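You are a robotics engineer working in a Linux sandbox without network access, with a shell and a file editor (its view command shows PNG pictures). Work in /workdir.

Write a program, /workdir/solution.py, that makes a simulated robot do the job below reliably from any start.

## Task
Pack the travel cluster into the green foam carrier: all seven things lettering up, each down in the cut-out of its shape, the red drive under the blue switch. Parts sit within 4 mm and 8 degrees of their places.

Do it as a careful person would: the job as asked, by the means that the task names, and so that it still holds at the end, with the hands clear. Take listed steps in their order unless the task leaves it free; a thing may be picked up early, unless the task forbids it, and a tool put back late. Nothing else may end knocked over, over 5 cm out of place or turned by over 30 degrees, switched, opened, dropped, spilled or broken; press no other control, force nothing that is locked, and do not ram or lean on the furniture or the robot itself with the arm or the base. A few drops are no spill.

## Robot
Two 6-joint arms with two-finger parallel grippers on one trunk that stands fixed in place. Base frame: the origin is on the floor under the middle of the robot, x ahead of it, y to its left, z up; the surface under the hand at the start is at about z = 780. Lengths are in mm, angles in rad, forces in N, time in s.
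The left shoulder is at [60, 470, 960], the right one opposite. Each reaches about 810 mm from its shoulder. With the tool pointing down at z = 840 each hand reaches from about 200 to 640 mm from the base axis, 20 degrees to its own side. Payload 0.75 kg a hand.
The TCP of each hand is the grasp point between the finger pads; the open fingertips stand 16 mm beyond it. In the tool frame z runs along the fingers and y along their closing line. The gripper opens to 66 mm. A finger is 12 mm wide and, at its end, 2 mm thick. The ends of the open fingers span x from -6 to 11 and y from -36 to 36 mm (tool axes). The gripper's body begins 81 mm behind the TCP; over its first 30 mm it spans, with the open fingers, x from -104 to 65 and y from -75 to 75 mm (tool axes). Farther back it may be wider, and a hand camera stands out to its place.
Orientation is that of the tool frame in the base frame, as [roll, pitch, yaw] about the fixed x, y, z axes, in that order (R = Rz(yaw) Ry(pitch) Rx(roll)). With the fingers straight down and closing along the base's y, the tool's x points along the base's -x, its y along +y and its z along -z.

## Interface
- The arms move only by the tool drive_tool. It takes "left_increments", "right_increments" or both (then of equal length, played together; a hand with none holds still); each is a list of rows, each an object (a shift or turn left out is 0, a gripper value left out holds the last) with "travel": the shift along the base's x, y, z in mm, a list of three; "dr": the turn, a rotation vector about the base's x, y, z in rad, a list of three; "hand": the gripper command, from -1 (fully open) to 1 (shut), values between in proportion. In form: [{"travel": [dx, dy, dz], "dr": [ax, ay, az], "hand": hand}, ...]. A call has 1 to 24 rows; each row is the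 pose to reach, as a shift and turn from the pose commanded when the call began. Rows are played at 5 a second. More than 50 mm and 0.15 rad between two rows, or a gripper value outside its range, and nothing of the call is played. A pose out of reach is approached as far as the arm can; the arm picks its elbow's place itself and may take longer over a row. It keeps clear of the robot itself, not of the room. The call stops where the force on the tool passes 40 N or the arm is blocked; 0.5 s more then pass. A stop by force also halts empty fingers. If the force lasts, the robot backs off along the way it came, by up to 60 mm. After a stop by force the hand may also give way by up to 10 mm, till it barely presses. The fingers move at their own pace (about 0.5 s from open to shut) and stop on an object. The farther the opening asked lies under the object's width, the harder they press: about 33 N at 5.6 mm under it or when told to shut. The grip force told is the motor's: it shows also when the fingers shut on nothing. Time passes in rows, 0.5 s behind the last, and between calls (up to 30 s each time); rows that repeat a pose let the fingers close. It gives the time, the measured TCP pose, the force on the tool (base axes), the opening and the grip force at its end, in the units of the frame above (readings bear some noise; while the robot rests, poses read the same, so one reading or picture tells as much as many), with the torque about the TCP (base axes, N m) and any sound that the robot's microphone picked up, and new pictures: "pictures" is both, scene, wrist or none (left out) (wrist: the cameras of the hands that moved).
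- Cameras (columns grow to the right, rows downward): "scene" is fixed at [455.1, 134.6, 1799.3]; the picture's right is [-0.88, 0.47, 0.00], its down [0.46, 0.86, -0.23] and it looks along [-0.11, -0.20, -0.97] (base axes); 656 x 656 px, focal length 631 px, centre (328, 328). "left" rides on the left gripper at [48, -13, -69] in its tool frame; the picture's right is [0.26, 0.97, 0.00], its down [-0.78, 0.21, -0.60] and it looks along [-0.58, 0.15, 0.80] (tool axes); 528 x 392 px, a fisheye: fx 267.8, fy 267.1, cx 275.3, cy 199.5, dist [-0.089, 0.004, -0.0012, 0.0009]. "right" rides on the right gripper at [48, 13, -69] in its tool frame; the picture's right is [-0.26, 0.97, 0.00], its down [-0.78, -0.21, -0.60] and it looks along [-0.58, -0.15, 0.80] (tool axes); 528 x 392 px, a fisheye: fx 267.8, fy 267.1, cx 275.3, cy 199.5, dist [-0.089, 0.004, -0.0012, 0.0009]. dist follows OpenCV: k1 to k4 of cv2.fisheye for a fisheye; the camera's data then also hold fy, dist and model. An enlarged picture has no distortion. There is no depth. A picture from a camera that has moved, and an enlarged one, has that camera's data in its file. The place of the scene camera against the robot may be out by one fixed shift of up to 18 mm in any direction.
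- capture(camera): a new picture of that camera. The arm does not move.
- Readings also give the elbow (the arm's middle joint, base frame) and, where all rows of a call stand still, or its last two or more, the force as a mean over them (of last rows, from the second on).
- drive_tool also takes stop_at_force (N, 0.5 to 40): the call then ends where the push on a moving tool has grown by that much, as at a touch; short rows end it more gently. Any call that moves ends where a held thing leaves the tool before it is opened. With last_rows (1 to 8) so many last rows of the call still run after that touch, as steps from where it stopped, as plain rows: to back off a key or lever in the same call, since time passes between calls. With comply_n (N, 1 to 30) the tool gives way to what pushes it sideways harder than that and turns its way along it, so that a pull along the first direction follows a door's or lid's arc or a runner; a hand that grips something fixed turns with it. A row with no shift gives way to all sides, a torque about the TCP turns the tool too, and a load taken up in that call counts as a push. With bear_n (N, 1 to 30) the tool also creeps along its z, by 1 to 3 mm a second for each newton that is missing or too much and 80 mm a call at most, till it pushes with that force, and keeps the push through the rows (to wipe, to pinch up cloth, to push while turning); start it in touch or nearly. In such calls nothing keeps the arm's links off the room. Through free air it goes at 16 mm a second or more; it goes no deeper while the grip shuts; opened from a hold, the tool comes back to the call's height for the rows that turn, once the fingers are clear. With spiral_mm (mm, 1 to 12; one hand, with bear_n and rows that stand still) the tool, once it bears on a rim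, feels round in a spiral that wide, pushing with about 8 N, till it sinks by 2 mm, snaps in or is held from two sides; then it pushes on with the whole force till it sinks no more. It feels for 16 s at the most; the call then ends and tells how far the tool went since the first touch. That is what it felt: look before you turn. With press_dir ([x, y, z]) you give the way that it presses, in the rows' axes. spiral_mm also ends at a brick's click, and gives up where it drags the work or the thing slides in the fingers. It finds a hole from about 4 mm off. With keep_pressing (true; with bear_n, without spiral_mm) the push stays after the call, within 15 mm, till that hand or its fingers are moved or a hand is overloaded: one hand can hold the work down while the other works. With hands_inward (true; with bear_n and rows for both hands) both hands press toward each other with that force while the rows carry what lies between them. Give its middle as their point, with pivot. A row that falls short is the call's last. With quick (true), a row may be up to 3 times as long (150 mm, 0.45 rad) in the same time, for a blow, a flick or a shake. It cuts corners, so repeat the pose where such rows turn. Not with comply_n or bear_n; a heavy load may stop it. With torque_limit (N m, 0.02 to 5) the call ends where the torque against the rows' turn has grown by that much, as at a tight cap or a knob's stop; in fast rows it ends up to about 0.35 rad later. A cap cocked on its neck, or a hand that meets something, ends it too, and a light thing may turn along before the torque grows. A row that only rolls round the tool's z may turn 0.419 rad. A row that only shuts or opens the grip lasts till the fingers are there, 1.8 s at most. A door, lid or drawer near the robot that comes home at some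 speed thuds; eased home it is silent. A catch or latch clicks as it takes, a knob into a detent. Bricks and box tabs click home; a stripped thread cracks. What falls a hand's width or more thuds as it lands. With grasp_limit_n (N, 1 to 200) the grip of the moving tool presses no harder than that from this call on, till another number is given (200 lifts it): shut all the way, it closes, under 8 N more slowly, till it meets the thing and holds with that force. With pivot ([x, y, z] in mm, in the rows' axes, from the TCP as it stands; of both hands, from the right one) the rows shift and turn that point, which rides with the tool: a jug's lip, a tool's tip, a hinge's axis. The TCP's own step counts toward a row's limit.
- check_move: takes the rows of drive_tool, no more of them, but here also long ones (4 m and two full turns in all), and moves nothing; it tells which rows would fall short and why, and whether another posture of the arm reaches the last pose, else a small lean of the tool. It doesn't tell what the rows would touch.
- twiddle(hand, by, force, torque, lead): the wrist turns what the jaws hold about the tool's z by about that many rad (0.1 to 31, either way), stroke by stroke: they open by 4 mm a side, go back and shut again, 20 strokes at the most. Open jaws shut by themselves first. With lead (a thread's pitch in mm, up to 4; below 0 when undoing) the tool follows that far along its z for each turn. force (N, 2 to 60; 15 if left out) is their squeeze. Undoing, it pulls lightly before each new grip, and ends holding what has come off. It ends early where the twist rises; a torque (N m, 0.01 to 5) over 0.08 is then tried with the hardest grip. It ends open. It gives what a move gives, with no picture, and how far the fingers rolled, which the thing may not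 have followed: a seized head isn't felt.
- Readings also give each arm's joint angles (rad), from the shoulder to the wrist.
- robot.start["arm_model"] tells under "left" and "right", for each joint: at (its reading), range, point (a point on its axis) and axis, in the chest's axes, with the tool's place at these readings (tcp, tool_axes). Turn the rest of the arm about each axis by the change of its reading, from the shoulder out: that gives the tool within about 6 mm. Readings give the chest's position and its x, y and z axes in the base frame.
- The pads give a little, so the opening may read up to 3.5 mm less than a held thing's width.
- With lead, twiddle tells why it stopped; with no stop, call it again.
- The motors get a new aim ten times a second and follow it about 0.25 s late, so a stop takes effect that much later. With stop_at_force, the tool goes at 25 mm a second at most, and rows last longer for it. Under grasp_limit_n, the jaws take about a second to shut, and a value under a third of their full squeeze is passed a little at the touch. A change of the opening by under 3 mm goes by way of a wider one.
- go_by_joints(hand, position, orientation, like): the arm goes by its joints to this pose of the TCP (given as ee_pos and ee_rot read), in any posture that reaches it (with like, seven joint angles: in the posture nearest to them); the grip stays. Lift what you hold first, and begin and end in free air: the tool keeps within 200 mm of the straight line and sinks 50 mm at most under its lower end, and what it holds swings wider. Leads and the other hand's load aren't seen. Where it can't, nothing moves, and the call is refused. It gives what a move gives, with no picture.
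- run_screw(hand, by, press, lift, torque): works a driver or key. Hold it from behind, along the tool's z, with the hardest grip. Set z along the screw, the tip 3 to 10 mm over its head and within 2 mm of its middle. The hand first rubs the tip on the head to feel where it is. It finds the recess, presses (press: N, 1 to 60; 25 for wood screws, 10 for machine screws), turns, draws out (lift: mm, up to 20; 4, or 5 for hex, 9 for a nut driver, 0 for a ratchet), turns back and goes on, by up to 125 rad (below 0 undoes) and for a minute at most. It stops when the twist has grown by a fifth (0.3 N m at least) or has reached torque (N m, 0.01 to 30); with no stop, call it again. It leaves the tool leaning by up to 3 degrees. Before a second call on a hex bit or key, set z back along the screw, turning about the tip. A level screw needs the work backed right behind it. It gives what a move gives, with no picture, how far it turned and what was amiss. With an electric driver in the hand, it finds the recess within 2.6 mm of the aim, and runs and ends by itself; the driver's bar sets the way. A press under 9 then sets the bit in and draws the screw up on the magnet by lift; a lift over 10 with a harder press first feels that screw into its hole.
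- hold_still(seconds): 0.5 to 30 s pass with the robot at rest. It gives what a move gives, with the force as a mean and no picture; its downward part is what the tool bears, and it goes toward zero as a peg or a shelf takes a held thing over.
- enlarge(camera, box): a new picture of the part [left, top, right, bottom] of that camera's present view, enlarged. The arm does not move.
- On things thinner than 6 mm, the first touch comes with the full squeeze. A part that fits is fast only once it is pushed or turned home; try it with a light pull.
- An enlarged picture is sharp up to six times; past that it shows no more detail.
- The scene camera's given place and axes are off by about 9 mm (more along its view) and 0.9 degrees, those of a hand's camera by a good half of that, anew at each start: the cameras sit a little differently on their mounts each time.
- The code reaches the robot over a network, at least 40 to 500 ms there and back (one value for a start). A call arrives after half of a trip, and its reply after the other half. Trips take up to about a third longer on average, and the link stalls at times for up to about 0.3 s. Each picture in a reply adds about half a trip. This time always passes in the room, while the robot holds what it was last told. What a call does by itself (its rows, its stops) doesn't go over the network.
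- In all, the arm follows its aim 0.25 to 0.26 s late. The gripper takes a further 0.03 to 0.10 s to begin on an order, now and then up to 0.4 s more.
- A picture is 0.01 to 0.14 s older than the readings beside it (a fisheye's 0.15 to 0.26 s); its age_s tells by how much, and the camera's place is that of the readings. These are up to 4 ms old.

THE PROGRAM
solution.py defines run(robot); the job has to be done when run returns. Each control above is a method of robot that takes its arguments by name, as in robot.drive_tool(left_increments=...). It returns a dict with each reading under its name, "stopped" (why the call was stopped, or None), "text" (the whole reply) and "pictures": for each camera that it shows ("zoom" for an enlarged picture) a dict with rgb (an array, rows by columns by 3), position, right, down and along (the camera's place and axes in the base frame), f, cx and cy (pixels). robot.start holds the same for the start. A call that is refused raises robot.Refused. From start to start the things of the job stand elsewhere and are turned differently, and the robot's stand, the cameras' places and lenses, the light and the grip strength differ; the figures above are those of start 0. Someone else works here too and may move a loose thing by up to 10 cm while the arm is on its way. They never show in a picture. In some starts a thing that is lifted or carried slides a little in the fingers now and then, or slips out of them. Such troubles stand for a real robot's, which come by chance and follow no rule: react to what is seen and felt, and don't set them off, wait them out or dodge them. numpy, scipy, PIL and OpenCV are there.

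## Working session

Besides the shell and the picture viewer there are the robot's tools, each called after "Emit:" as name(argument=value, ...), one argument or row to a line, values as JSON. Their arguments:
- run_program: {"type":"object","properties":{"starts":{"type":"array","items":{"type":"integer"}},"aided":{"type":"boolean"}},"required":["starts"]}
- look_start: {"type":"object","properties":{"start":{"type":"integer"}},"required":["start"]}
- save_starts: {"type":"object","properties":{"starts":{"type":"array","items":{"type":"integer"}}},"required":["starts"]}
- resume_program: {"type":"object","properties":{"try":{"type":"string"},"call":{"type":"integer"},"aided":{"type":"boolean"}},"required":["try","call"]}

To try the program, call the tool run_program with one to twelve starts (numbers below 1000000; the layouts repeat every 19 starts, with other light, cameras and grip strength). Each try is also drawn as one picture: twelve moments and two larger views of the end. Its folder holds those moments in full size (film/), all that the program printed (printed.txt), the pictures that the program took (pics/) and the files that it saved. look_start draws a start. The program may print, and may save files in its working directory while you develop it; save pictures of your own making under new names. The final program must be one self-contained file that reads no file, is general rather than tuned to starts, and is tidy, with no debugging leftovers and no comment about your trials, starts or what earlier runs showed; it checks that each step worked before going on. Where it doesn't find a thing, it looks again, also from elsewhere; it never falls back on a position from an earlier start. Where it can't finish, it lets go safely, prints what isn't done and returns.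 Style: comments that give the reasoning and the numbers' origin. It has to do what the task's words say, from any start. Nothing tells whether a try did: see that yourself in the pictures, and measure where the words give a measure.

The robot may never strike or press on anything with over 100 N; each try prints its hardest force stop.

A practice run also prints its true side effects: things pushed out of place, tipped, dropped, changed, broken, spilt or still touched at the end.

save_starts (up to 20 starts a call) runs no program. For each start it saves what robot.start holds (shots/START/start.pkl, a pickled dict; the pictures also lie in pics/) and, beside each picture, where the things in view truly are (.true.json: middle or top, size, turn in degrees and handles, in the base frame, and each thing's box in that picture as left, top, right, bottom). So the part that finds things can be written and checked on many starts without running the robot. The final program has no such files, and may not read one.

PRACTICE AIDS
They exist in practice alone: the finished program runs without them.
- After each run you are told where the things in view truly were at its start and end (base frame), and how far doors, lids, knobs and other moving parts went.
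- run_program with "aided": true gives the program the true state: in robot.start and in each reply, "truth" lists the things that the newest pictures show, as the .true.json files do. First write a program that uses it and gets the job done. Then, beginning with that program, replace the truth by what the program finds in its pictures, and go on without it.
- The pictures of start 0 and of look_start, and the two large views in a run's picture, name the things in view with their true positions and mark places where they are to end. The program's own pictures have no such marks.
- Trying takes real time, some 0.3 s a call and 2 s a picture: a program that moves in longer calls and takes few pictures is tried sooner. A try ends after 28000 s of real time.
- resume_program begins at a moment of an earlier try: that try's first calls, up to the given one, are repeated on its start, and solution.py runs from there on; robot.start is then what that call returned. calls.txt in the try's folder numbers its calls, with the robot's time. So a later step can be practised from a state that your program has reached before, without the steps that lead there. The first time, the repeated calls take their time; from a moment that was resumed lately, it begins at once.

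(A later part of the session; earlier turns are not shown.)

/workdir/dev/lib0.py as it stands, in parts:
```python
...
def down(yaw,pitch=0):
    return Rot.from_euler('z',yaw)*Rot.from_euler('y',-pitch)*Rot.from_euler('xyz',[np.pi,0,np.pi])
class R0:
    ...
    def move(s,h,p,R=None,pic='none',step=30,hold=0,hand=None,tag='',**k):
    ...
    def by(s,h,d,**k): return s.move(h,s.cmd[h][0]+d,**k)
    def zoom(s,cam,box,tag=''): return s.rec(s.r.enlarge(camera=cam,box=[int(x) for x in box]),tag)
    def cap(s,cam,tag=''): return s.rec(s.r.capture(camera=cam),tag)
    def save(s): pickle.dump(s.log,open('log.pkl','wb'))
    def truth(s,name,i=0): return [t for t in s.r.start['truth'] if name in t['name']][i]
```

View /tmp/a.png

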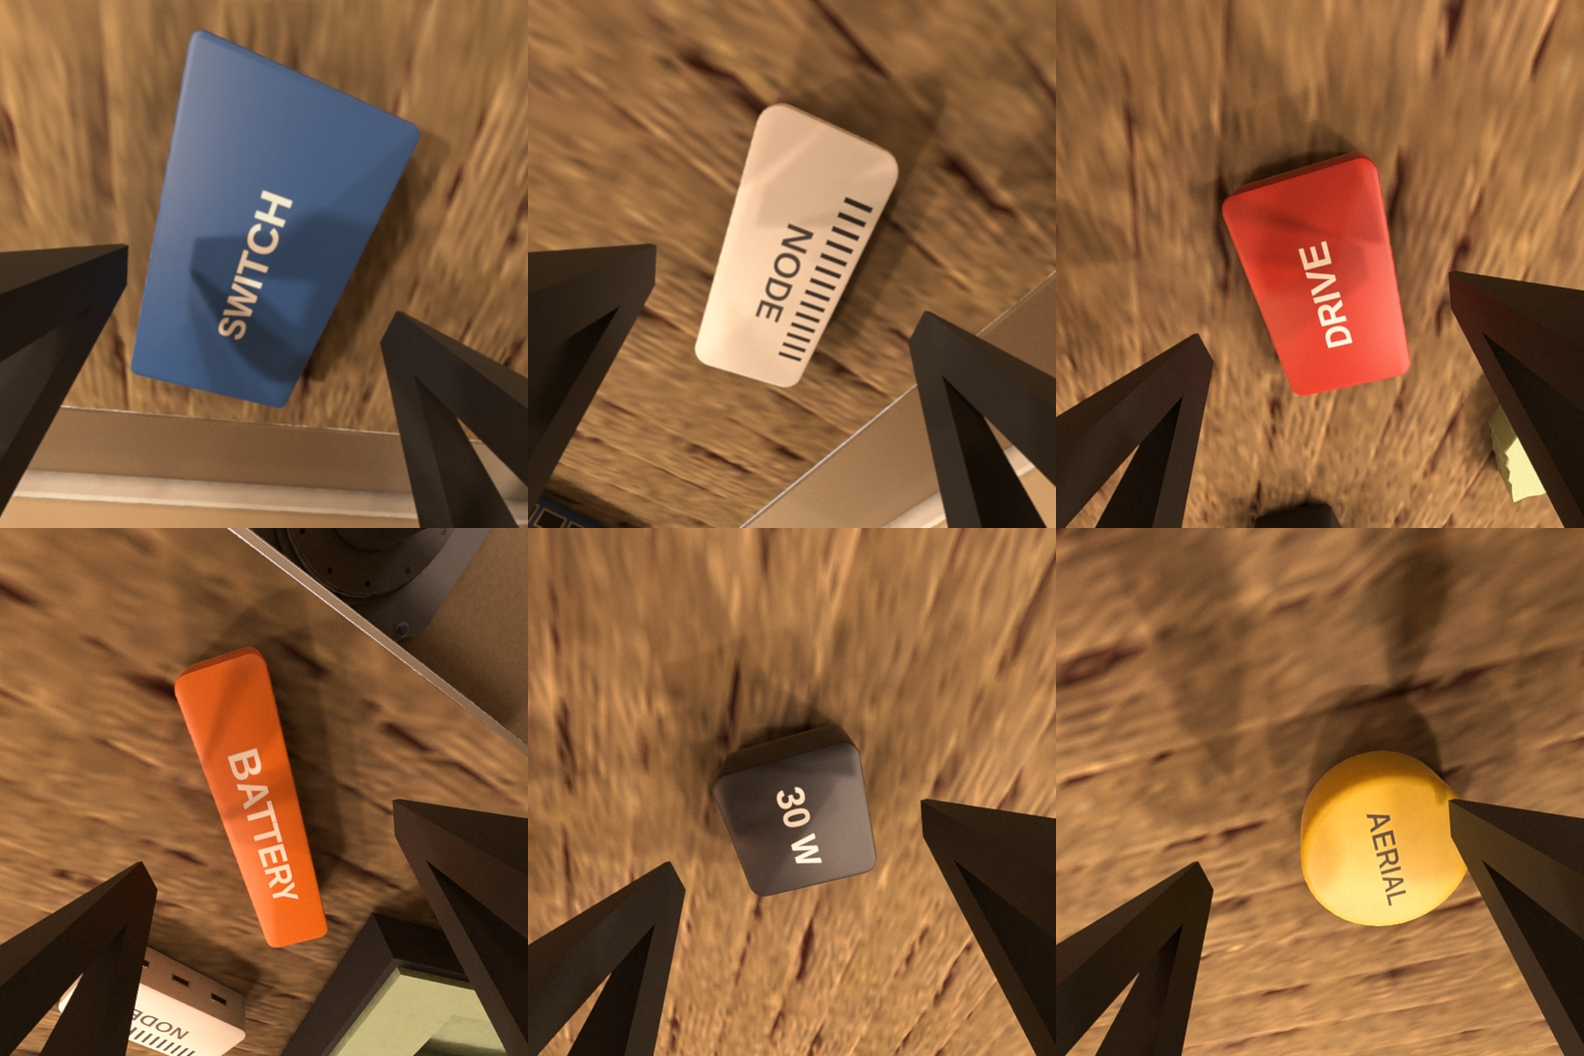

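View /tmp/b.png

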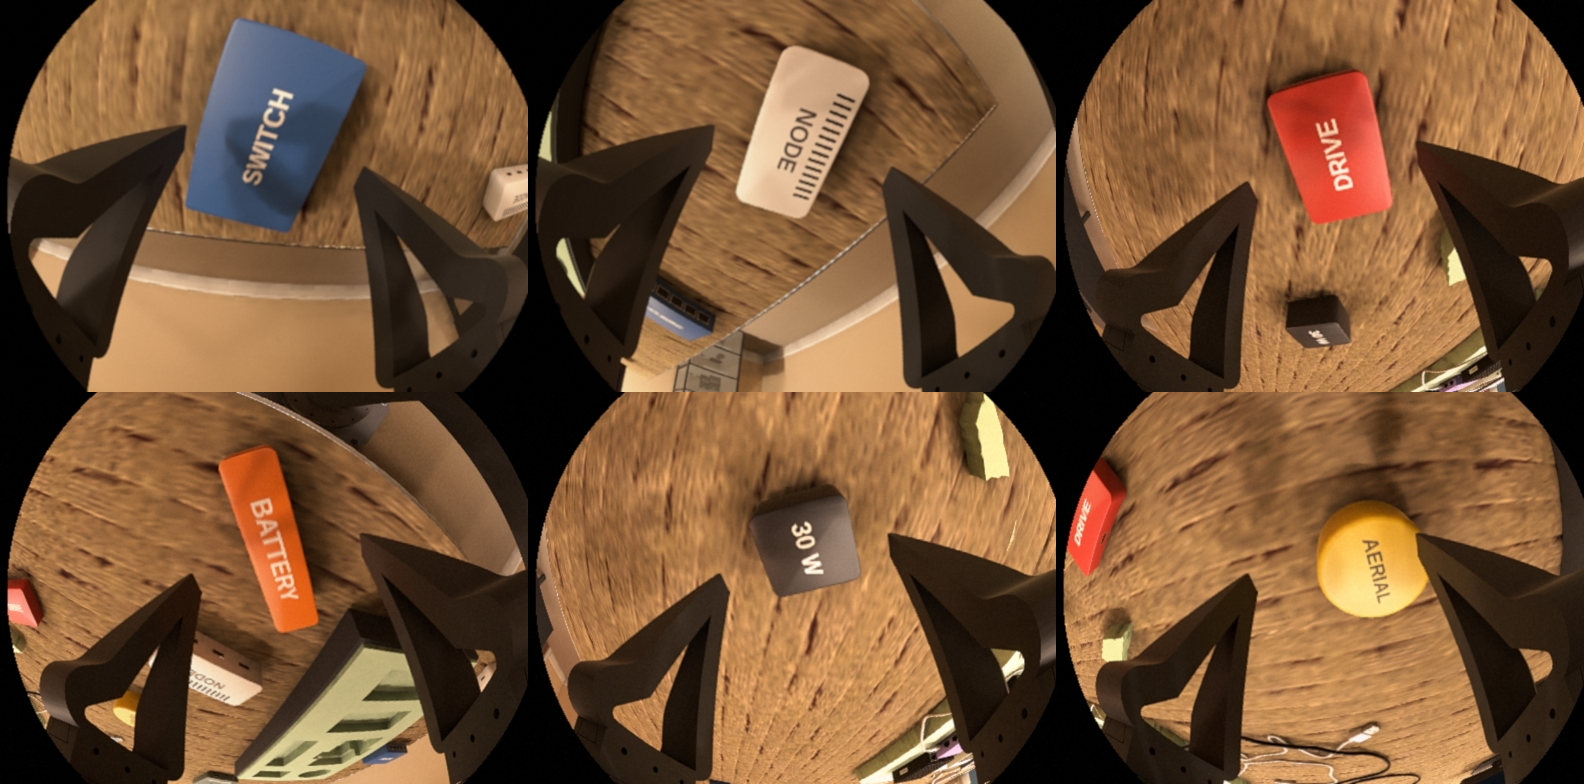

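```bash
cd /workdir; cat > solution.py <<'E'
import sys; sys.path.insert(0,'/workdir/dev')
from lib0 import *
def run(robot):
    a=R0(robot); h='left'
    a.move('right',[300,-400,1000],down(0))
    c=a.truth('carrier'); y=np.radians(c['yaw']); M=Rot.from_euler('z',y)
    def at(u,v,z): return np.array([c['centre'][0],c['centre'][1],0])+M.apply([u,v,z])
    # oblique views for the model
    for (u,v,z,yw,pi) in [(-120,20,870,0,0),(0,20,870,0,0),(80,60,870,0,0.3),(0,130,850,-1.4,0.3),(-60,120,850,-1.4,0.3),(-210,30,850,0,0.3)]:
        a.move(h,at(u,v,z),down(y+yw,pi),hold=4,pic='wrist',tag='c')
        a.zoom(h,[90,0,450,300],tag='c')
    a.move(h,at(-134,0,880),down(y+np.pi/2-np.pi))
    # pinch the wall between the node pocket and the carrier's end
    a.move(h,at(-163,0,860),hand=-0.2,hold=3,pic='wrist',tag='g')
    a.move(h,at(-163,0,814+16-12),step=10,hold=3,pic='wrist',tag='g')
    a.by(h,[0,0,0],hand=1,hold=4,pic='wrist',tag='g')
    for i in range(4):
        r=a.by(h,[0,20,0],step=5,hold=1,tag='drag')
    r=a.cap('scene'); print(r['truth'][0])
    a.by(h,[0,0,0],hand=-0.2,hold=4,pic='wrist',tag='g')
    a.by(h,[0,0,100])
    a.save()
E
```

```text
(no output)
```

Emit:
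run_program(
  starts=[1],
  aided=true,
)

```text
start 1: the program ran to its end; ended at 38 s after 24 calls; force stops 0; side effects: none; picture: runs/005_start1/film.png
truly, at the start (base frame, mm): green foam carrier middle [474.0, 112.0, 797.0], turned 10.0 degrees; red pocket drive middle [453.0, -266.0, 788.0], turned 117.0 degrees; blue pocket switch middle [556.0, 319.0, 791.0], turned -101.0 degrees; white slim node middle [336.0, 320.0, 791.0], turned 17.0 degrees; white slim node middle [407.0, -62.0, 791.0], turned -102.0 degrees; orange battery middle [300.0, -65.0, 792.0], turned 45.0 degrees; black charger middle [471.0, -415.0, 794.0], turned -59.0 degrees; yellow puck aerial middle [533.0, -108.0, 791.0], turned 3.0 degrees; foam wedge middle [556.0, -313.0, 789.0], turned -90.0 degrees
truly, at the end (base frame, mm): green foam carrier middle [464.0, 152.0, 797.0], turned 1.0 degrees; red pocket drive middle [453.0, -266.0, 788.0], turned 117.0 degrees; blue pocket switch middle [556.0, 319.0, 791.0], turned -101.0 degrees; white slim node middle [336.0, 320.0, 791.0], turned 17.0 degrees; white slim node middle [407.0, -62.0, 791.0], turned -102.0 degrees; orange battery middle [300.0, -65.0, 792.0], turned 45.0 degrees; black charger middle [471.0, -415.0, 794.0], turned -59.0 degrees; yellow puck aerial middle [533.0, -108.0, 791.0], turned 3.0 degrees; foam wedge middle [556.0, -313.0, 789.0], turned -90.0 degrees
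truly, parts that move: charge level button slides from 0 (shut) to 1 (open) mm: -0 at the start, -0 to -0 on the way, -0 at the end
 right [ 300. -400. 1000.] err [0.6 0.8 4.4] [ 0.21  0.4  -0.09] F [9.4, 2.7, 3.0] g 66.0 0.0 t 2.4 
c left [352.4 110.9 870. ] err [-1.3  2.8  2.2] [-0.16 -0.26 -0.11] F [-1.1, 2.6, 3.7] g 66.0 0.0 t 5.4 
c left [470.5 131.7 870. ] err [-3.   2.9 -0.5] [-0.11  0.1   0.12] F [-13.4, 10.6, -1.1] g 66.0 0.1 t 7.7 
c left [542.4 185.  870. ] err [ -4.5   2.6 -13.4] [ 0.79  1.12 -0.22] F [16.2, -11.0, -3.0] g 66.0 0.0 t 9.9 
c left [451.4 240.  850. ] err [-3.5  0.7 -6.7] [-0.21  1.76 -0.19] F [10.7, -6.0, -5.8] g 66.0 0.0 t 13.6 
c left [394.1 219.8 850. ] err [-3.5  3.  -4.6] [ 0.13  2.01 -0.22] F [11.3, -5.3, -4.3] g 66.0 0.1 t 15.8 
c left [262.  105.1 850. ] err [-2.5  4.9  1.4] [ 0.15 -0.38 -0.48] F [-2.0, 8.5, 0.5] g 66.0 0.1 t 19.5 
 left [342.   88.7 880. ] err [-3.5  4.   0.1] [ 0.08  1.21 -0.07] F [-8.5, 10.8, -0.4] g 66.0 0.1 t 22.9 
g left [313.5  83.7 860. ] err [-1.7  2.9 -1.2] [ 0.27  1.48 -0.3 ] F [3.5, -6.1, 1.5] g 40.0 0.0 t 24.4 
g left [313.5  83.7 818. ] err [-0.4  1.6  4.5] [-0.31  1.09 -0.13] F [1.1, -1.3, 4.1] g 40.0 0.0 t 26.7 
g left [313.5  83.7 818. ] err [0.4 2.3 4.2] [-0.28  1.03 -1.51] F [1.4, 0.1, 5.6] g 20.2 24.1 t 28.5 
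drag left [313.5 103.7 818. ] err [-4.5 -6.3  2.7] [-0.81  0.78 -2.89] F [9.1, -16.2, 1.6] g 20.2 24.3 t 30.1 
drag left [313.5 123.7 818. ] err [-8.  -8.5  2.4] [-0.84  1.01 -3.64] F [7.5, -15.6, 1.5] g 20.7 24.2 t 31.7 
drag left [313.5 143.7 818. ] err [-9.8 -9.3  2.2] [-0.69  1.21 -3.92] F [5.9, -16.1, 0.7] g 21.4 23.8 t 33.3 
drag left [313.5 163.7 818. ] err [-10.1  -9.5   2.2] [-0.59  1.34 -4.21] F [5.3, -14.4, -0.4] g 21.9 23.8 t 34.9 
{'name': 'green foam carrier', 'centre': [464.0, 152.0, 797.0], 'size': [342.0, 162.0, 34.0], 'yaw': 2.0, 'tilt': 0, 'foot_top_z': [780.0, 814.0]}
g left [313.5 163.7 818. ] err [-6.9 -2.7  0.7] [-0.36  1.48 -1.22] F [5.0, -8.6, 1.5] g 39.6 0.0 t 36.8 
 left [313.5 163.7 918. ] err [-3.9  3.2 -7. ] [ 0.6   1.94 -0.46] F [-0.5, -2.0, -6.8] g 39.8 0.1 t 38.2
```

```bash
cd /workdir; tail -6 runs/005_start1/calls.txt; cat > solution.py <<'E'
import sys; sys.path.insert(0,'/workdir/dev')
from lib0 import *
def run(robot):
    a=R0(robot); h='left'
    for i in range(5):
        r=a.by(h,[20,0,0],step=5,hold=1,tag='drag')
    a.by(h,[0,0,0],hand=-0.2,hold=4,pic='wrist',tag='g')
    a.by(h,[0,0,100])
E
cat > /tmp/m.py <<'E'
import pickle,numpy as np,cv2
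log=pickle.load(open('runs/005_start1/log.pkl','rb'))
z=[r['pictures']['zoom']['rgb'] for r in log if 'zoom' in r.get('pictures',{})]
w=[p['rgb'] for r in log if r['tag']=='g' for k,p in r.get('pictures',{}).items() if k!='zoom']
print(z[0].shape)
cv2.imwrite('/tmp/a.png',np.vstack([np.hstack(z[:3]),np.hstack(z[3:])])[:,:,::-1])
E
python3 /tmp/m.py
```

```text
19 31.7 s drive_tool
20 33.3 s drive_tool
21 34.9 s drive_tool
22 35.0 s capture
23 36.8 s drive_tool
24 38.2 s drive_tool
(528, 528, 3)
```

Emit:
resume_program(
  try="005_start1",
  call=21,
  aided=true,
)

```text
start 1: the program ran to its end; ended at 46 s after 7 calls; force stops 0; side effects: none; picture: runs/006_start1/film.png
truly, at the start (base frame, mm): green foam carrier middle [474.0, 112.0, 797.0], turned 10.0 degrees; red pocket drive middle [453.0, -266.0, 788.0], turned 117.0 degrees; blue pocket switch middle [556.0, 319.0, 791.0], turned -101.0 degrees; white slim node middle [336.0, 320.0, 791.0], turned 17.0 degrees; white slim node middle [407.0, -62.0, 791.0], turned -102.0 degrees; orange battery middle [300.0, -65.0, 792.0], turned 45.0 degrees; black charger middle [471.0, -415.0, 794.0], turned -59.0 degrees; yellow puck aerial middle [533.0, -108.0, 791.0], turned 3.0 degrees; foam wedge middle [556.0, -313.0, 789.0], turned -90.0 degrees
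truly, at the end (base frame, mm): green foam carrier middle [558.0, 179.0, 797.0], turned 10.0 degrees; red pocket drive middle [453.0, -266.0, 788.0], turned 117.0 degrees; blue pocket switch middle [556.0, 319.0, 791.0], turned -101.0 degrees; white slim node middle [336.0, 320.0, 791.0], turned 17.0 degrees; white slim node middle [407.0, -62.0, 791.0], turned -102.0 degrees; orange battery middle [300.0, -65.0, 792.0], turned 45.0 degrees; black charger middle [471.0, -415.0, 794.0], turned -59.0 degrees; yellow puck aerial middle [533.0, -108.0, 791.0], turned 3.0 degrees; foam wedge middle [556.0, -313.0, 789.0], turned -90.0 degrees; power bank middle [825.0, 80.0, 788.0], turned -90.0 degrees; charge level button middle [830.0, 80.0, 798.0], slid to -0.0 (shut 0.0, open 1.0)
truly, parts that move: charge level button slides from 0 (shut) to 1 (open) mm: -0 at the start, -0 to -0 on the way, -0 at the end
drag left [323.4 154.2 820.1] err [-6.8  4.7 -0.2] [0.51 0.57 0.63] F [-11.9, 5.3, 2.9] g 22.1 24.1 t 36.5 
drag left [343.4 154.2 820.1] err [-3.3  5.4 -0.6] [0.34 0.56 1.37] F [-8.5, 4.4, 3.4] g 21.6 23.8 t 38.1 
drag left [363.4 154.2 820.1] err [-7.7  2.1 -1. ] [0.47 0.45 0.92] F [-12.6, 5.8, 3.1] g 21.2 24.4 t 39.7 
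drag left [383.4 154.2 820.1] err [-4.7  4.5 -1.1] [0.46 0.46 2.  ] F [-13.4, 7.6, 3.5] g 20.9 24.0 t 41.2 
drag left [403.4 154.2 820.1] err [-4.5  3.1 -1.2] [0.35 0.45 1.89] F [-14.4, 6.9, 3.1] g 20.5 24.3 t 42.8 
g left [403.4 154.2 820.1] err [ 3.7 11.1 -1.2] [0.5  0.18 3.9 ] F [-11.5, 7.6, 3.0] g 39.6 0.4 t 44.6 
 left [403.4 154.2 920.1] err [  5.1  12.5 -14.7] [1.23 1.15 4.02] F [0.6, -0.6, -6.5] g 39.3 0.1 t 46.1
```

View /tmp/a.png

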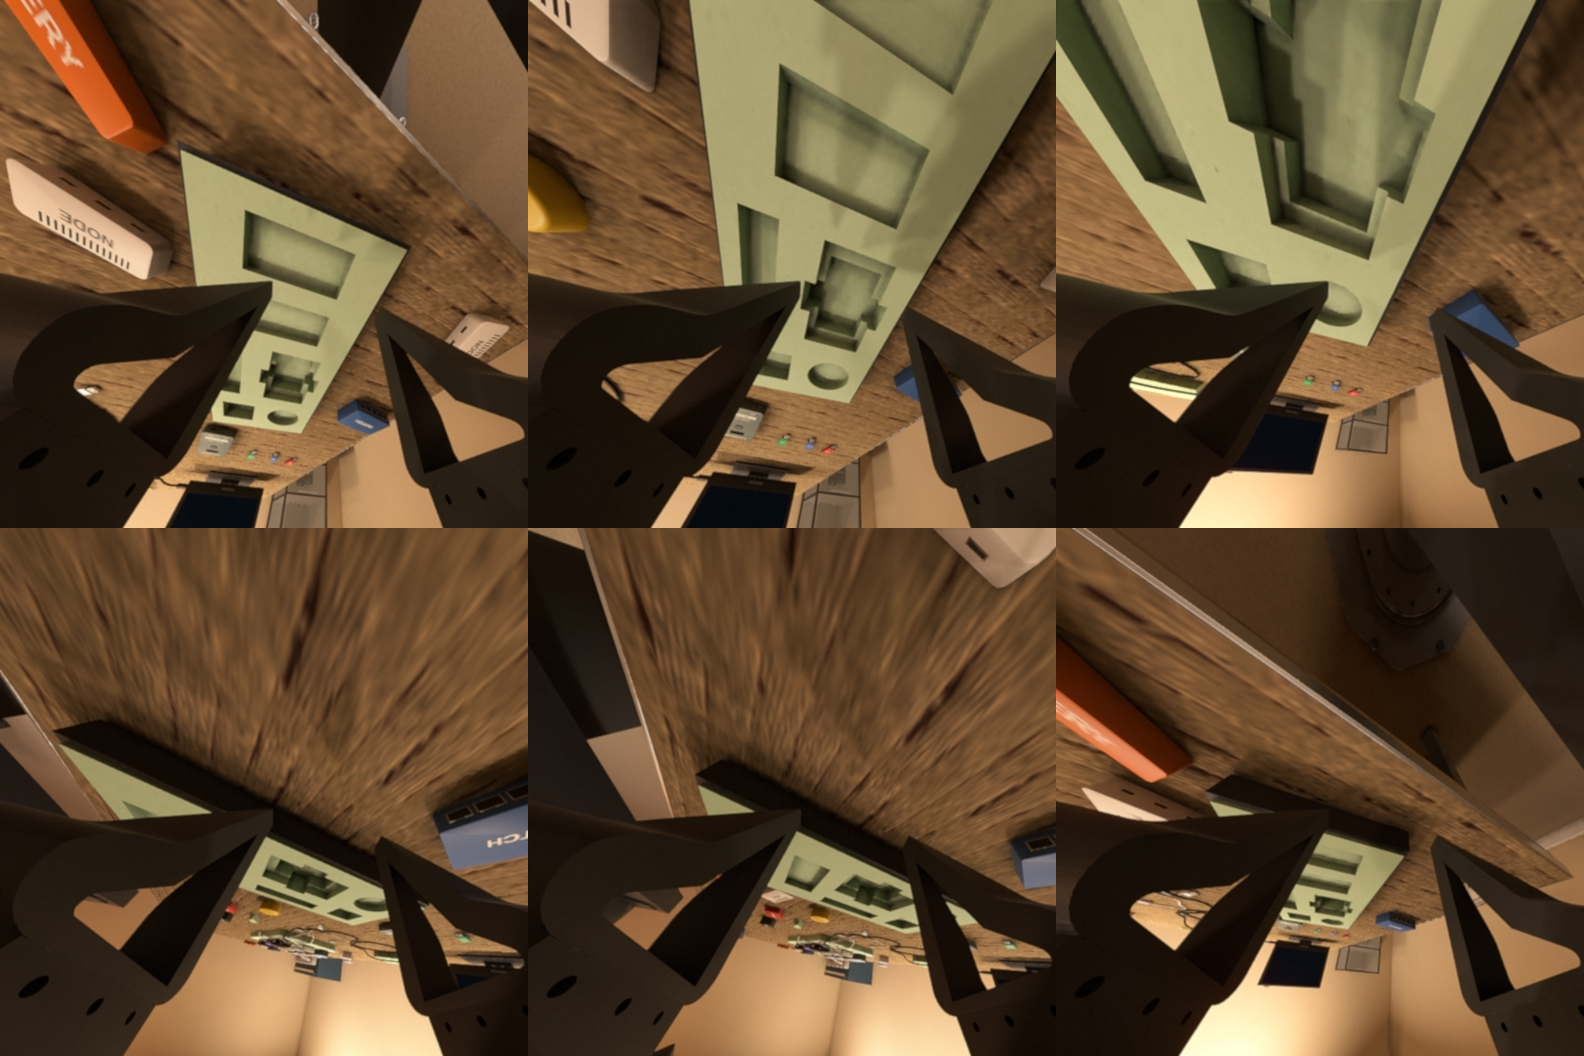

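```bash
cd /workdir; cat > dev/vis0.py <<'E'
import numpy as np, cv2, pickle
from scipy.spatial.transform import Rotation as Rot
from scipy.optimize import least_squares
def pose(R,p):
    T=np.eye(4); T[:3,:3]=R; T[:3,3]=p; return T
def inv(T): return pose(T[:3,:3].T,-T[:3,:3].T@T[:3,3])
def ap(T,P): return np.asarray(P)@T[:3,:3].T+T[:3,3]
def tw(x): return pose(Rot.from_rotvec(x[3:6]).as_matrix(),x[:3])
def flat(x,y,z,yaw): return pose(Rot.from_euler('z',yaw).as_matrix(),[x,y,z])
class View:
    def __init__(s,p):
        s.rgb=p['rgb']; s.p=p
        s.T=pose(Rot.from_matrix(np.stack([p['right'],p['down'],p['along']],1)).as_matrix(),p['position'])
        s.f=np.array([p['f'],p.get('fy',p['f'])]); s.c=np.array([p['cx'],p['cy']]); s.k=p.get('dist')
        s.img=s.rgb.astype('f4')
    def proj(s,P):
        if s.k is None: return P[...,:2]/np.maximum(P[...,2:],1e-3)*s.f+s.c
        r=np.hypot(P[...,0],P[...,1])+1e-9; t=np.arctan2(r,P[...,2]); t2=t*t; k=s.k
        d=t*(1+t2*(k[0]+t2*(k[1]+t2*(k[2]+t2*k[3]))))
        return P[...,:2]*(d/r)[...,None]*s.f+s.c
    def samp(s,uv,img=None):
        return cv2.remap(s.img if img is None else img,uv[...,0].astype('f4'),uv[...,1].astype('f4'),cv2.INTER_LINEAR,borderMode=cv2.BORDER_CONSTANT,borderValue=0)
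def poly_pts(V,z,step,closed=True,margin=1.5):
    P=[];N=[]
    V=np.array(V,float)
    for a,b in zip(V,np.roll(V,-1,0)) if closed else zip(V[:-1],V[1:]):
        L=np.linalg.norm(b-a); t=(b-a)/L
        n=step(len(P)) if callable(step) else max(1,int(round(L/step)))
        for u in np.linspace(0,1,2*n+1)[1::2]:
            P.append([*(a+(b-a)*u),z]); N.append([t[1],-t[0],0])
    return np.array(P),np.array(N)
def rect(cx,cy,w,h): return [(cx-w/2,cy-h/2),(cx+w/2,cy-h/2),(cx+w/2,cy+h/2),(cx-w/2,cy+h/2)]
E
cat > /tmp/m.py <<'E'
import sys; sys.path.insert(0,'dev')
from vis0 import *
log=pickle.load(open('runs/003_start1/log.pkl','rb'))
views=[View(log[i]['pictures']['zoom']) for i in (2,3)]
names='W H n1u n1v n2u n2v nw nh su sv sw sh bu bv bw bh au av ad cu cv cw ch tu tw th'.split()
x0=np.array([336,156,-134,0,-73,0,41,83,19,24,97,59,19,-50,100,27,120,34,53,120,-38,47,47,19,28,77.])
def model(x):
    d=dict(zip(names,x)); P=[];N=[]
    def add(V,sg,n=12):
        p,m=poly_pts(V,0,lambda k:n); P.append(p);N.append(m*sg)
    add(rect(0,0,d['W'],d['H']),-1,40)
    add(rect(d['n1u'],d['n1v'],d['nw'],d['nh']),1);add(rect(d['n2u'],d['n2v'],d['nw'],d['nh']),1)
    add(rect(d['bu'],d['bv'],d['bw'],d['bh']),1);add(rect(d['cu'],d['cv'],d['cw'],d['ch']),1)
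    a,b,c,e=d['sw']/2,d['sh']/2,d['tw']/2,d['th']/2; u,v,t=d['su'],d['sv'],d['tu']
    add([(u-a,v-b),(t-c,v-b),(t-c,v-e),(t+c,v-e),(t+c,v-b),(u+a,v-b),(u+a,v+b),(t+c,v+b),(t+c,v+e),(t-c,v+e),(t-c,v+b),(u-a,v+b)],1,6)
    an=np.linspace(0,2*np.pi,48,endpoint=False); n=np.stack([np.cos(an),np.sin(an),0*an],1)
    P.append(n*d['ad']/2+[d['au'],d['av'],0]);N.append(n)
    return np.vstack(P),np.vstack(N)
a=np.radians(10)
T=flat(474,112,814,a)@flat(-10.3,21,0,-0.008)
x=x0.copy()
for L in (8,5,3,3,2):
    P,N=model(x); obs=[]
    for v in views:
        Tc=inv(v.T)@T; uv=v.proj(ap(Tc,P)); t=v.proj(ap(Tc,P+np.cross(N,[0,0,1])*.1))-uv; t/=np.linalg.norm(t,axis=1)[:,None]
        n=np.stack([-t[:,1],t[:,0]],1); n*=np.sign(((v.proj(ap(Tc,P+N*.1))-uv)*n).sum(1))[:,None]
        s=np.arange(-L-1,L+1.01,.25)
        g=sum(v.samp(uv[:,None]+n[:,None]*s[None,:,None]+t[:,None]*k)[...,1] for k in(-2,-1,0,1,2))/5
        dg=g[:,8:]-g[:,:-8]; ss=s[4:-4]; j=dg.argmax(1)
        w=np.maximum(dg-0.5*dg.max(1,keepdims=True),0)*(abs(ss[None]-ss[j][:,None])<2); off=(w*ss).sum(1)/(w.sum(1)+1e-9)
        ok=(dg.max(1)>8)&(uv>12).all(1)&(uv<644).all(1)
        obs.append((ok,uv+n*off[:,None],n))
    def res(y):
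        P,_=model(np.r_[336,y[6:]]); return np.concatenate([(((v.proj(ap(inv(v.T)@T@tw(y),P))-q)*n).sum(1))[ok] for v,(ok,q,n) in zip(views,obs)])
    r=least_squares(res,np.r_[np.zeros(6),x[1:]],loss='cauchy',f_scale=.5,x_scale='jac')
    T=T@tw(r.x); x=np.r_[336,r.x[6:]]
    print(L,len(r.fun),np.median(abs(r.fun)))
print({k:round(float(v),2) for k,v in zip(names,x)}); print(T[:3,3],np.degrees(Rot.from_matrix(T[:3,:3]).as_euler('xyz')))
E
python3 /tmp/m.py
```

```text
8 518 0.0431296183047698
5 527 0.0328349193516477
3 526 0.03026617120290571
3 526 0.030269900434655463
2 526 0.030276758036502902
{'W': 336.0, 'H': 155.01, 'n1u': -131.74, 'n1v': 0.05, 'n2u': -71.42, 'n2v': 0.04, 'nw': 40.54, 'nh': 82.77, 'su': 20.07, 'sv': 24.18, 'sw': 96.83, 'sh': 58.63, 'bu': 20.07, 'bv': -50.21, 'bw': 99.84, 'bh': 26.47, 'au': 120.61, 'av': 34.23, 'ad': 52.53, 'cu': 120.6, 'cv': -37.14, 'cw': 46.56, 'ch': 46.57, 'tu': 20.07, 'tw': 28.04, 'th': 76.32}
[460.63292975 130.53536766 823.34082472] [0.11101121 0.17667159 9.61378338]
```

```bash
cd /workdir; cat >> dev/vis0.py <<'E'
def carrier_pts(step=4):
    P=[];N=[];K=[]
    def add(V,sg,k):
        p,m=poly_pts(V,0,step); P.append(p);N.append(m*sg);K.extend([k]*len(p))
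    add(rect(0,0,334,154),-1,0)
    add(rect(-131,0,40.4,82.4),1,1);add(rect(-71,0,40.4,82.4),1,2)
    add(rect(20,-50,99.4,26.4),1,3);add(rect(120,-37,46.4,46.4),1,4)
    a,b,c,e=48.2,29.2,14,38; u,v,t=20,24,20
    add([(u-a,v-b),(t-c,v-b),(t-c,v-e),(t+c,v-e),(t+c,v-b),(u+a,v-b),(u+a,v+b),(t+c,v+b),(t+c,v+e),(t-c,v+e),(t-c,v+b),(u-a,v+b)],1,5)
    an=np.linspace(0,2*np.pi,40,endpoint=False); n=np.stack([np.cos(an),np.sin(an),0*an],1)
    P.append(n*26.2+[120,34,0]);N.append(n);K.extend([6]*40)
    return np.vstack(P),np.vstack(N),np.array(K)
def fit_carrier(v,Tc,Ls=(25,15,8,4,3,2),dbg=None):
    P,N,K=carrier_pts()
    for L in Ls:
        uv=v.proj(ap(Tc,P)); t=v.proj(ap(Tc,P+np.cross(N,[0,0,1])*.1))-uv; t/=np.linalg.norm(t,axis=1)[:,None]
        n=np.stack([-t[:,1],t[:,0]],1); n*=np.sign(((v.proj(ap(Tc,P+N*.1))-uv)*n).sum(1))[:,None]
        s=np.arange(-L-3,L+3.01,.5)
        c=sum(v.samp(uv[:,None]+n[:,None]*s[None,:,None]+t[:,None]*k) for k in(-1,0,1))/3
        g=c[...,1]
        dg=(g[:,8:-4]-g[:,4:-8]); ss=s[6:-6]
        f=c[:,12:]; foam=(f[...,1]>0.93*f[...,0])&(f[...,1]>1.15*f[...,2])&(f[...,1]>70)
        dg=dg*foam; j=(np.minimum(dg,25)+dg*.05-abs(ss)*8/L).argmax(1); I=np.arange(len(j))
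        w=np.maximum(dg-0.5*dg[I,j][:,None],0)*(abs(ss[None]-ss[j][:,None])<2.6); off=(w*ss).sum(1)/(w.sum(1)+1e-9)
        ok=(dg[I,j]>6)&(uv>5).all(1)&(uv<np.array(v.rgb.shape[1::-1])-5).all(1)
        q=uv+n*off[:,None]
        r=least_squares(lambda y:((v.proj(ap(Tc@tw(y),P[ok]))-q[ok])*n[ok]).sum(1),np.zeros(6),loss='cauchy',f_scale=max(.25,L/6),x_scale=[1,1,1,.01,.01,.01])
        Tc=Tc@tw(r.x)
    if dbg is not None:
        im=cv2.resize(v.rgb,None,fx=2,fy=2,interpolation=cv2.INTER_CUBIC)
        for p,e in zip(q[ok],r.fun): cv2.circle(im,(int(p[0]*2+1),int(p[1]*2+1)),1,(255,0,0) if e>.5 else (0,0,255) if e<-.5 else (255,255,255),-1)
        dbg.append(im)
    return Tc,(abs(r.fun)<.7).sum(),np.median(abs(r.fun)),[round(float(np.median(r.fun[K[ok]==k])),2) if (K[ok]==k).sum()>5 else None for k in range(7)]
E
cat > /tmp/m.py <<'E'
import sys; sys.path.insert(0,'dev')
from vis0 import *
np.set_printoptions(precision=2,suppress=True,linewidth=200)
TW=flat(474,112,814,np.radians(10))
dbg=[]
for run in ('003','004','005'):
  log=pickle.load(open(f'runs/{run}_start1/log.pkl','rb'))
  for r in log:
    if 'left' not in r.get('pictures',{}) or r.get('tag','c')!='c': continue
    v=View(r['pictures']['left'])
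    Tc,n,e,b=fit_carrier(v,inv(v.T)@TW,dbg=dbg)
    Tt=TW@inv(Tc)   # true camera
    if 'left_ee_pos' in r: Te=pose(Rot.from_euler('xyz',r['left_ee_rot']).as_matrix(),r['left_ee_pos'])
    Ttool=Tt@inv(v.T)@Te
    print(Te[:3,3],'d',Ttool[:3,3]-Te[:3,3],np.degrees(Rot.from_matrix(Tt[:3,:3]@v.T[:3,:3].T).as_rotvec()),n,round(e,2),b)
cv2.imwrite('/tmp/a.png',np.hstack([dbg[3],dbg[-6]])[:,:,::-1])
E
python3 /tmp/m.py
```

```text
[473.3 113.6 997.3] d [-3.53 14.44  3.02] [-1.06  2.67  3.65] 446 0.22 [0.15, None, 0.27, 0.28, 0.28, 0.35, 0.38]
[473.2 114.3 917.5] d [2.08 4.86 4.13] [-1.    2.86  4.04] 413 0.23 [0.12, None, 0.12, 0.35, 0.35, 0.35, 0.4]
[473.5 114.4 880.5] d [1.71 5.18 6.88] [-0.67  3.25  4.36] 392 0.21 [0.13, None, 0.1, 0.34, 0.37, 0.27, 0.35]
[471.9 113.8 853.7] d [ 3.59  5.56 13.88] [-1.1   2.75  4.65] 368 0.23 [0.11, None, 0.09, 0.38, 0.32, 0.27, 0.36]
[471.9 114.6 851. ] d [2.42 4.45 0.43] [-1.    2.8   4.62] 155 0.15 [0.05, None, 0.25, 0.38, None, 0.22, None]
[471.8 114.8 849.6] d [2.57 4.59 0.5 ] [-0.95  2.8   4.69] 255 0.24 [0.11, None, 0.12, 0.32, 0.34, 0.25, 0.29]
[418.8 132.2 864.2] d [2.46 4.54 9.16] [-0.83  2.84  4.91] 409 0.22 [0.12, -0.01, 0.32, 0.4, 0.38, 0.3, 0.39]
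[418.8 132.2 864.2] d [2.69 4.62 0.52] [-0.75  2.81  5.  ] 401 0.26 [0.11, 0.03, 0.34, 0.48, 0.42, 0.3, 0.39]
[418.  132.8 861.2] d [2.49 4.58 0.48] [-0.78  2.8   4.99] 399 0.23 [0.12, 0.04, 0.27, 0.44, 0.41, 0.32, 0.4]
[418.4 132.5 859.9] d [2.82 4.61 0.3 ] [-0.77  2.8   4.99] 400 0.25 [0.12, 0.02, 0.35, 0.49, 0.41, 0.32, 0.42]
[418.6 132.4 860. ] d [2.75 4.66 0.22] [-0.8   2.79  4.99] 410 0.24 [0.12, 0.01, 0.3, 0.45, 0.42, 0.31, 0.42]
[418.7 132.3 860.1] d [2.78 4.66 0.26] [-0.79  2.79  4.99] 404 0.23 [0.12, 0.02, 0.28, 0.42, 0.42, 0.29, 0.42]
[418.8 132.3 860. ] d [2.83 4.63 0.21] [-0.79  2.79  4.99] 405 0.23 [0.1, 0.06, 0.28, 0.44, 0.43, 0.29, 0.42]
[418.7 132.3 859.9] d [2.81 4.63 0.23] [-0.78  2.79  4.99] 402 0.23 [0.11, 0.07, 0.28, 0.41, 0.43, 0.28, 0.39]
[418.6 132.4 859.7] d [2.82 4.58 0.25] [-0.75  2.8   4.99] 402 0.24 [0.11, 0.01, 0.36, 0.47, 0.42, 0.33, 0.39]
[417.4 133.6 857.9] d [2.41 4.47 0.56] [-0.75  2.79  5.02] 408 0.26 [0.12, 0.04, 0.35, 0.45, 0.45, 0.32, 0.4]
[417.1 134.  857.5] d [2.34 4.4  0.47] [-0.72  2.79  5.01] 396 0.24 [0.1, 0.06, 0.35, 0.41, 0.43, 0.26, 0.39]
[416.8 134.  857.4] d [2.39 4.38 0.56] [-0.72  2.79  5.02] 401 0.24 [0.11, 0.05, 0.38, 0.43, 0.45, 0.32, 0.42]
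[416.8 134.  857.4] d [2.38 4.42 0.55] [-0.74  2.79  5.02] 403 0.26 [0.11, 0.04, 0.38, 0.42, 0.45, 0.34, 0.44]
[416.9 133.9 857.5] d [2.37 4.38 0.58] [-0.71  2.79  5.02] 399 0.23 [0.1, 0.06, 0.32, 0.48, 0.48, 0.29, 0.43]
[417.1 133.6 857.6] d [2.34 4.44 0.53] [-0.76  2.79  5.02] 403 0.23 [0.11, 0.07, 0.32, 0.44, 0.44, 0.32, 0.43]
[417.9 132.8 857.3] d [2.5  4.46 0.33] [-0.73  2.79  5.03] 397 0.23 [0.11, 0.06, 0.29, 0.49, 0.45, 0.31, 0.35]
[418.1 132.5 857. ] d [2.57 4.43 0.37] [-0.74  2.78  5.03] 400 0.25 [0.11, 0.02, 0.31, 0.46, 0.41, 0.28, 0.37]
[418.3 132.5 854.7] d [2.51 4.46 0.6 ] [-0.75  2.78  5.03] 399 0.24 [0.1, 0.08, 0.32, 0.47, 0.46, 0.3, 0.38]
[418.3 132.5 854.5] d [2.53 4.53 0.43] [-0.78  2.78  5.04] 397 0.25 [0.12, 0.08, 0.31, 0.44, 0.44, 0.32, 0.41]
[417.9 132.8 854.4] d [2.54 4.4  0.48] [-0.71  2.8   5.05] 395 0.23 [0.12, 0.05, 0.4, 0.44, 0.47, 0.27, 0.39]
[417.7 133.1 854.5] d [2.48 4.31 0.27] [-0.72  2.78  5.04] 397 0.24 [0.1, 0.05, 0.35, 0.47, 0.46, 0.24, 0.41]
[416.8 133.7 854.7] d [2.5  4.42 0.61] [-0.7   2.79  5.03] 400 0.25 [0.1, 0.04, 0.31, 0.48, 0.48, 0.29, 0.41]
[351.1 113.7 872.2] d [2.2  5.84 0.45] [-0.62  2.88  5.09] 471 0.28 [0.1, 0.42, 0.25, 0.19, 0.4, 0.38, 0.43]
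[467.5 134.6 869.5] d [2.11 4.83 0.48] [-1.12  2.83  4.66] 329 0.24 [0.11, None, 0.16, 0.34, 0.32, 0.31, 0.34]
[537.9 187.6 856.6] d [ 2.84  6.65 -2.04] [-2.18  2.42  5.16] 176 0.16 [0.06, None, None, 0.1, 0.41, 0.25, 0.47]
[447.9 240.7 843.3] d [ 5.32 -0.82  2.14] [-2.02  2.83  5.09] 338 0.27 [0.09, 0.19, -1.45, 0.39, 0.52, 0.41, 0.29]
[390.6 222.8 845.4] d [ 4.89 -0.41  1.98] [-1.75  2.97  5.28] 351 0.33 [0.11, None, 0.43, 0.46, 0.39, 0.33, 0.4]
[259.5 110.  851.4] d [ 4.58 10.27 -1.22] [-0.68  2.12  5.99] 368 0.29 [0.06, 0.19, 0.35, 0.22, 0.36, 0.54, 0.49]
```

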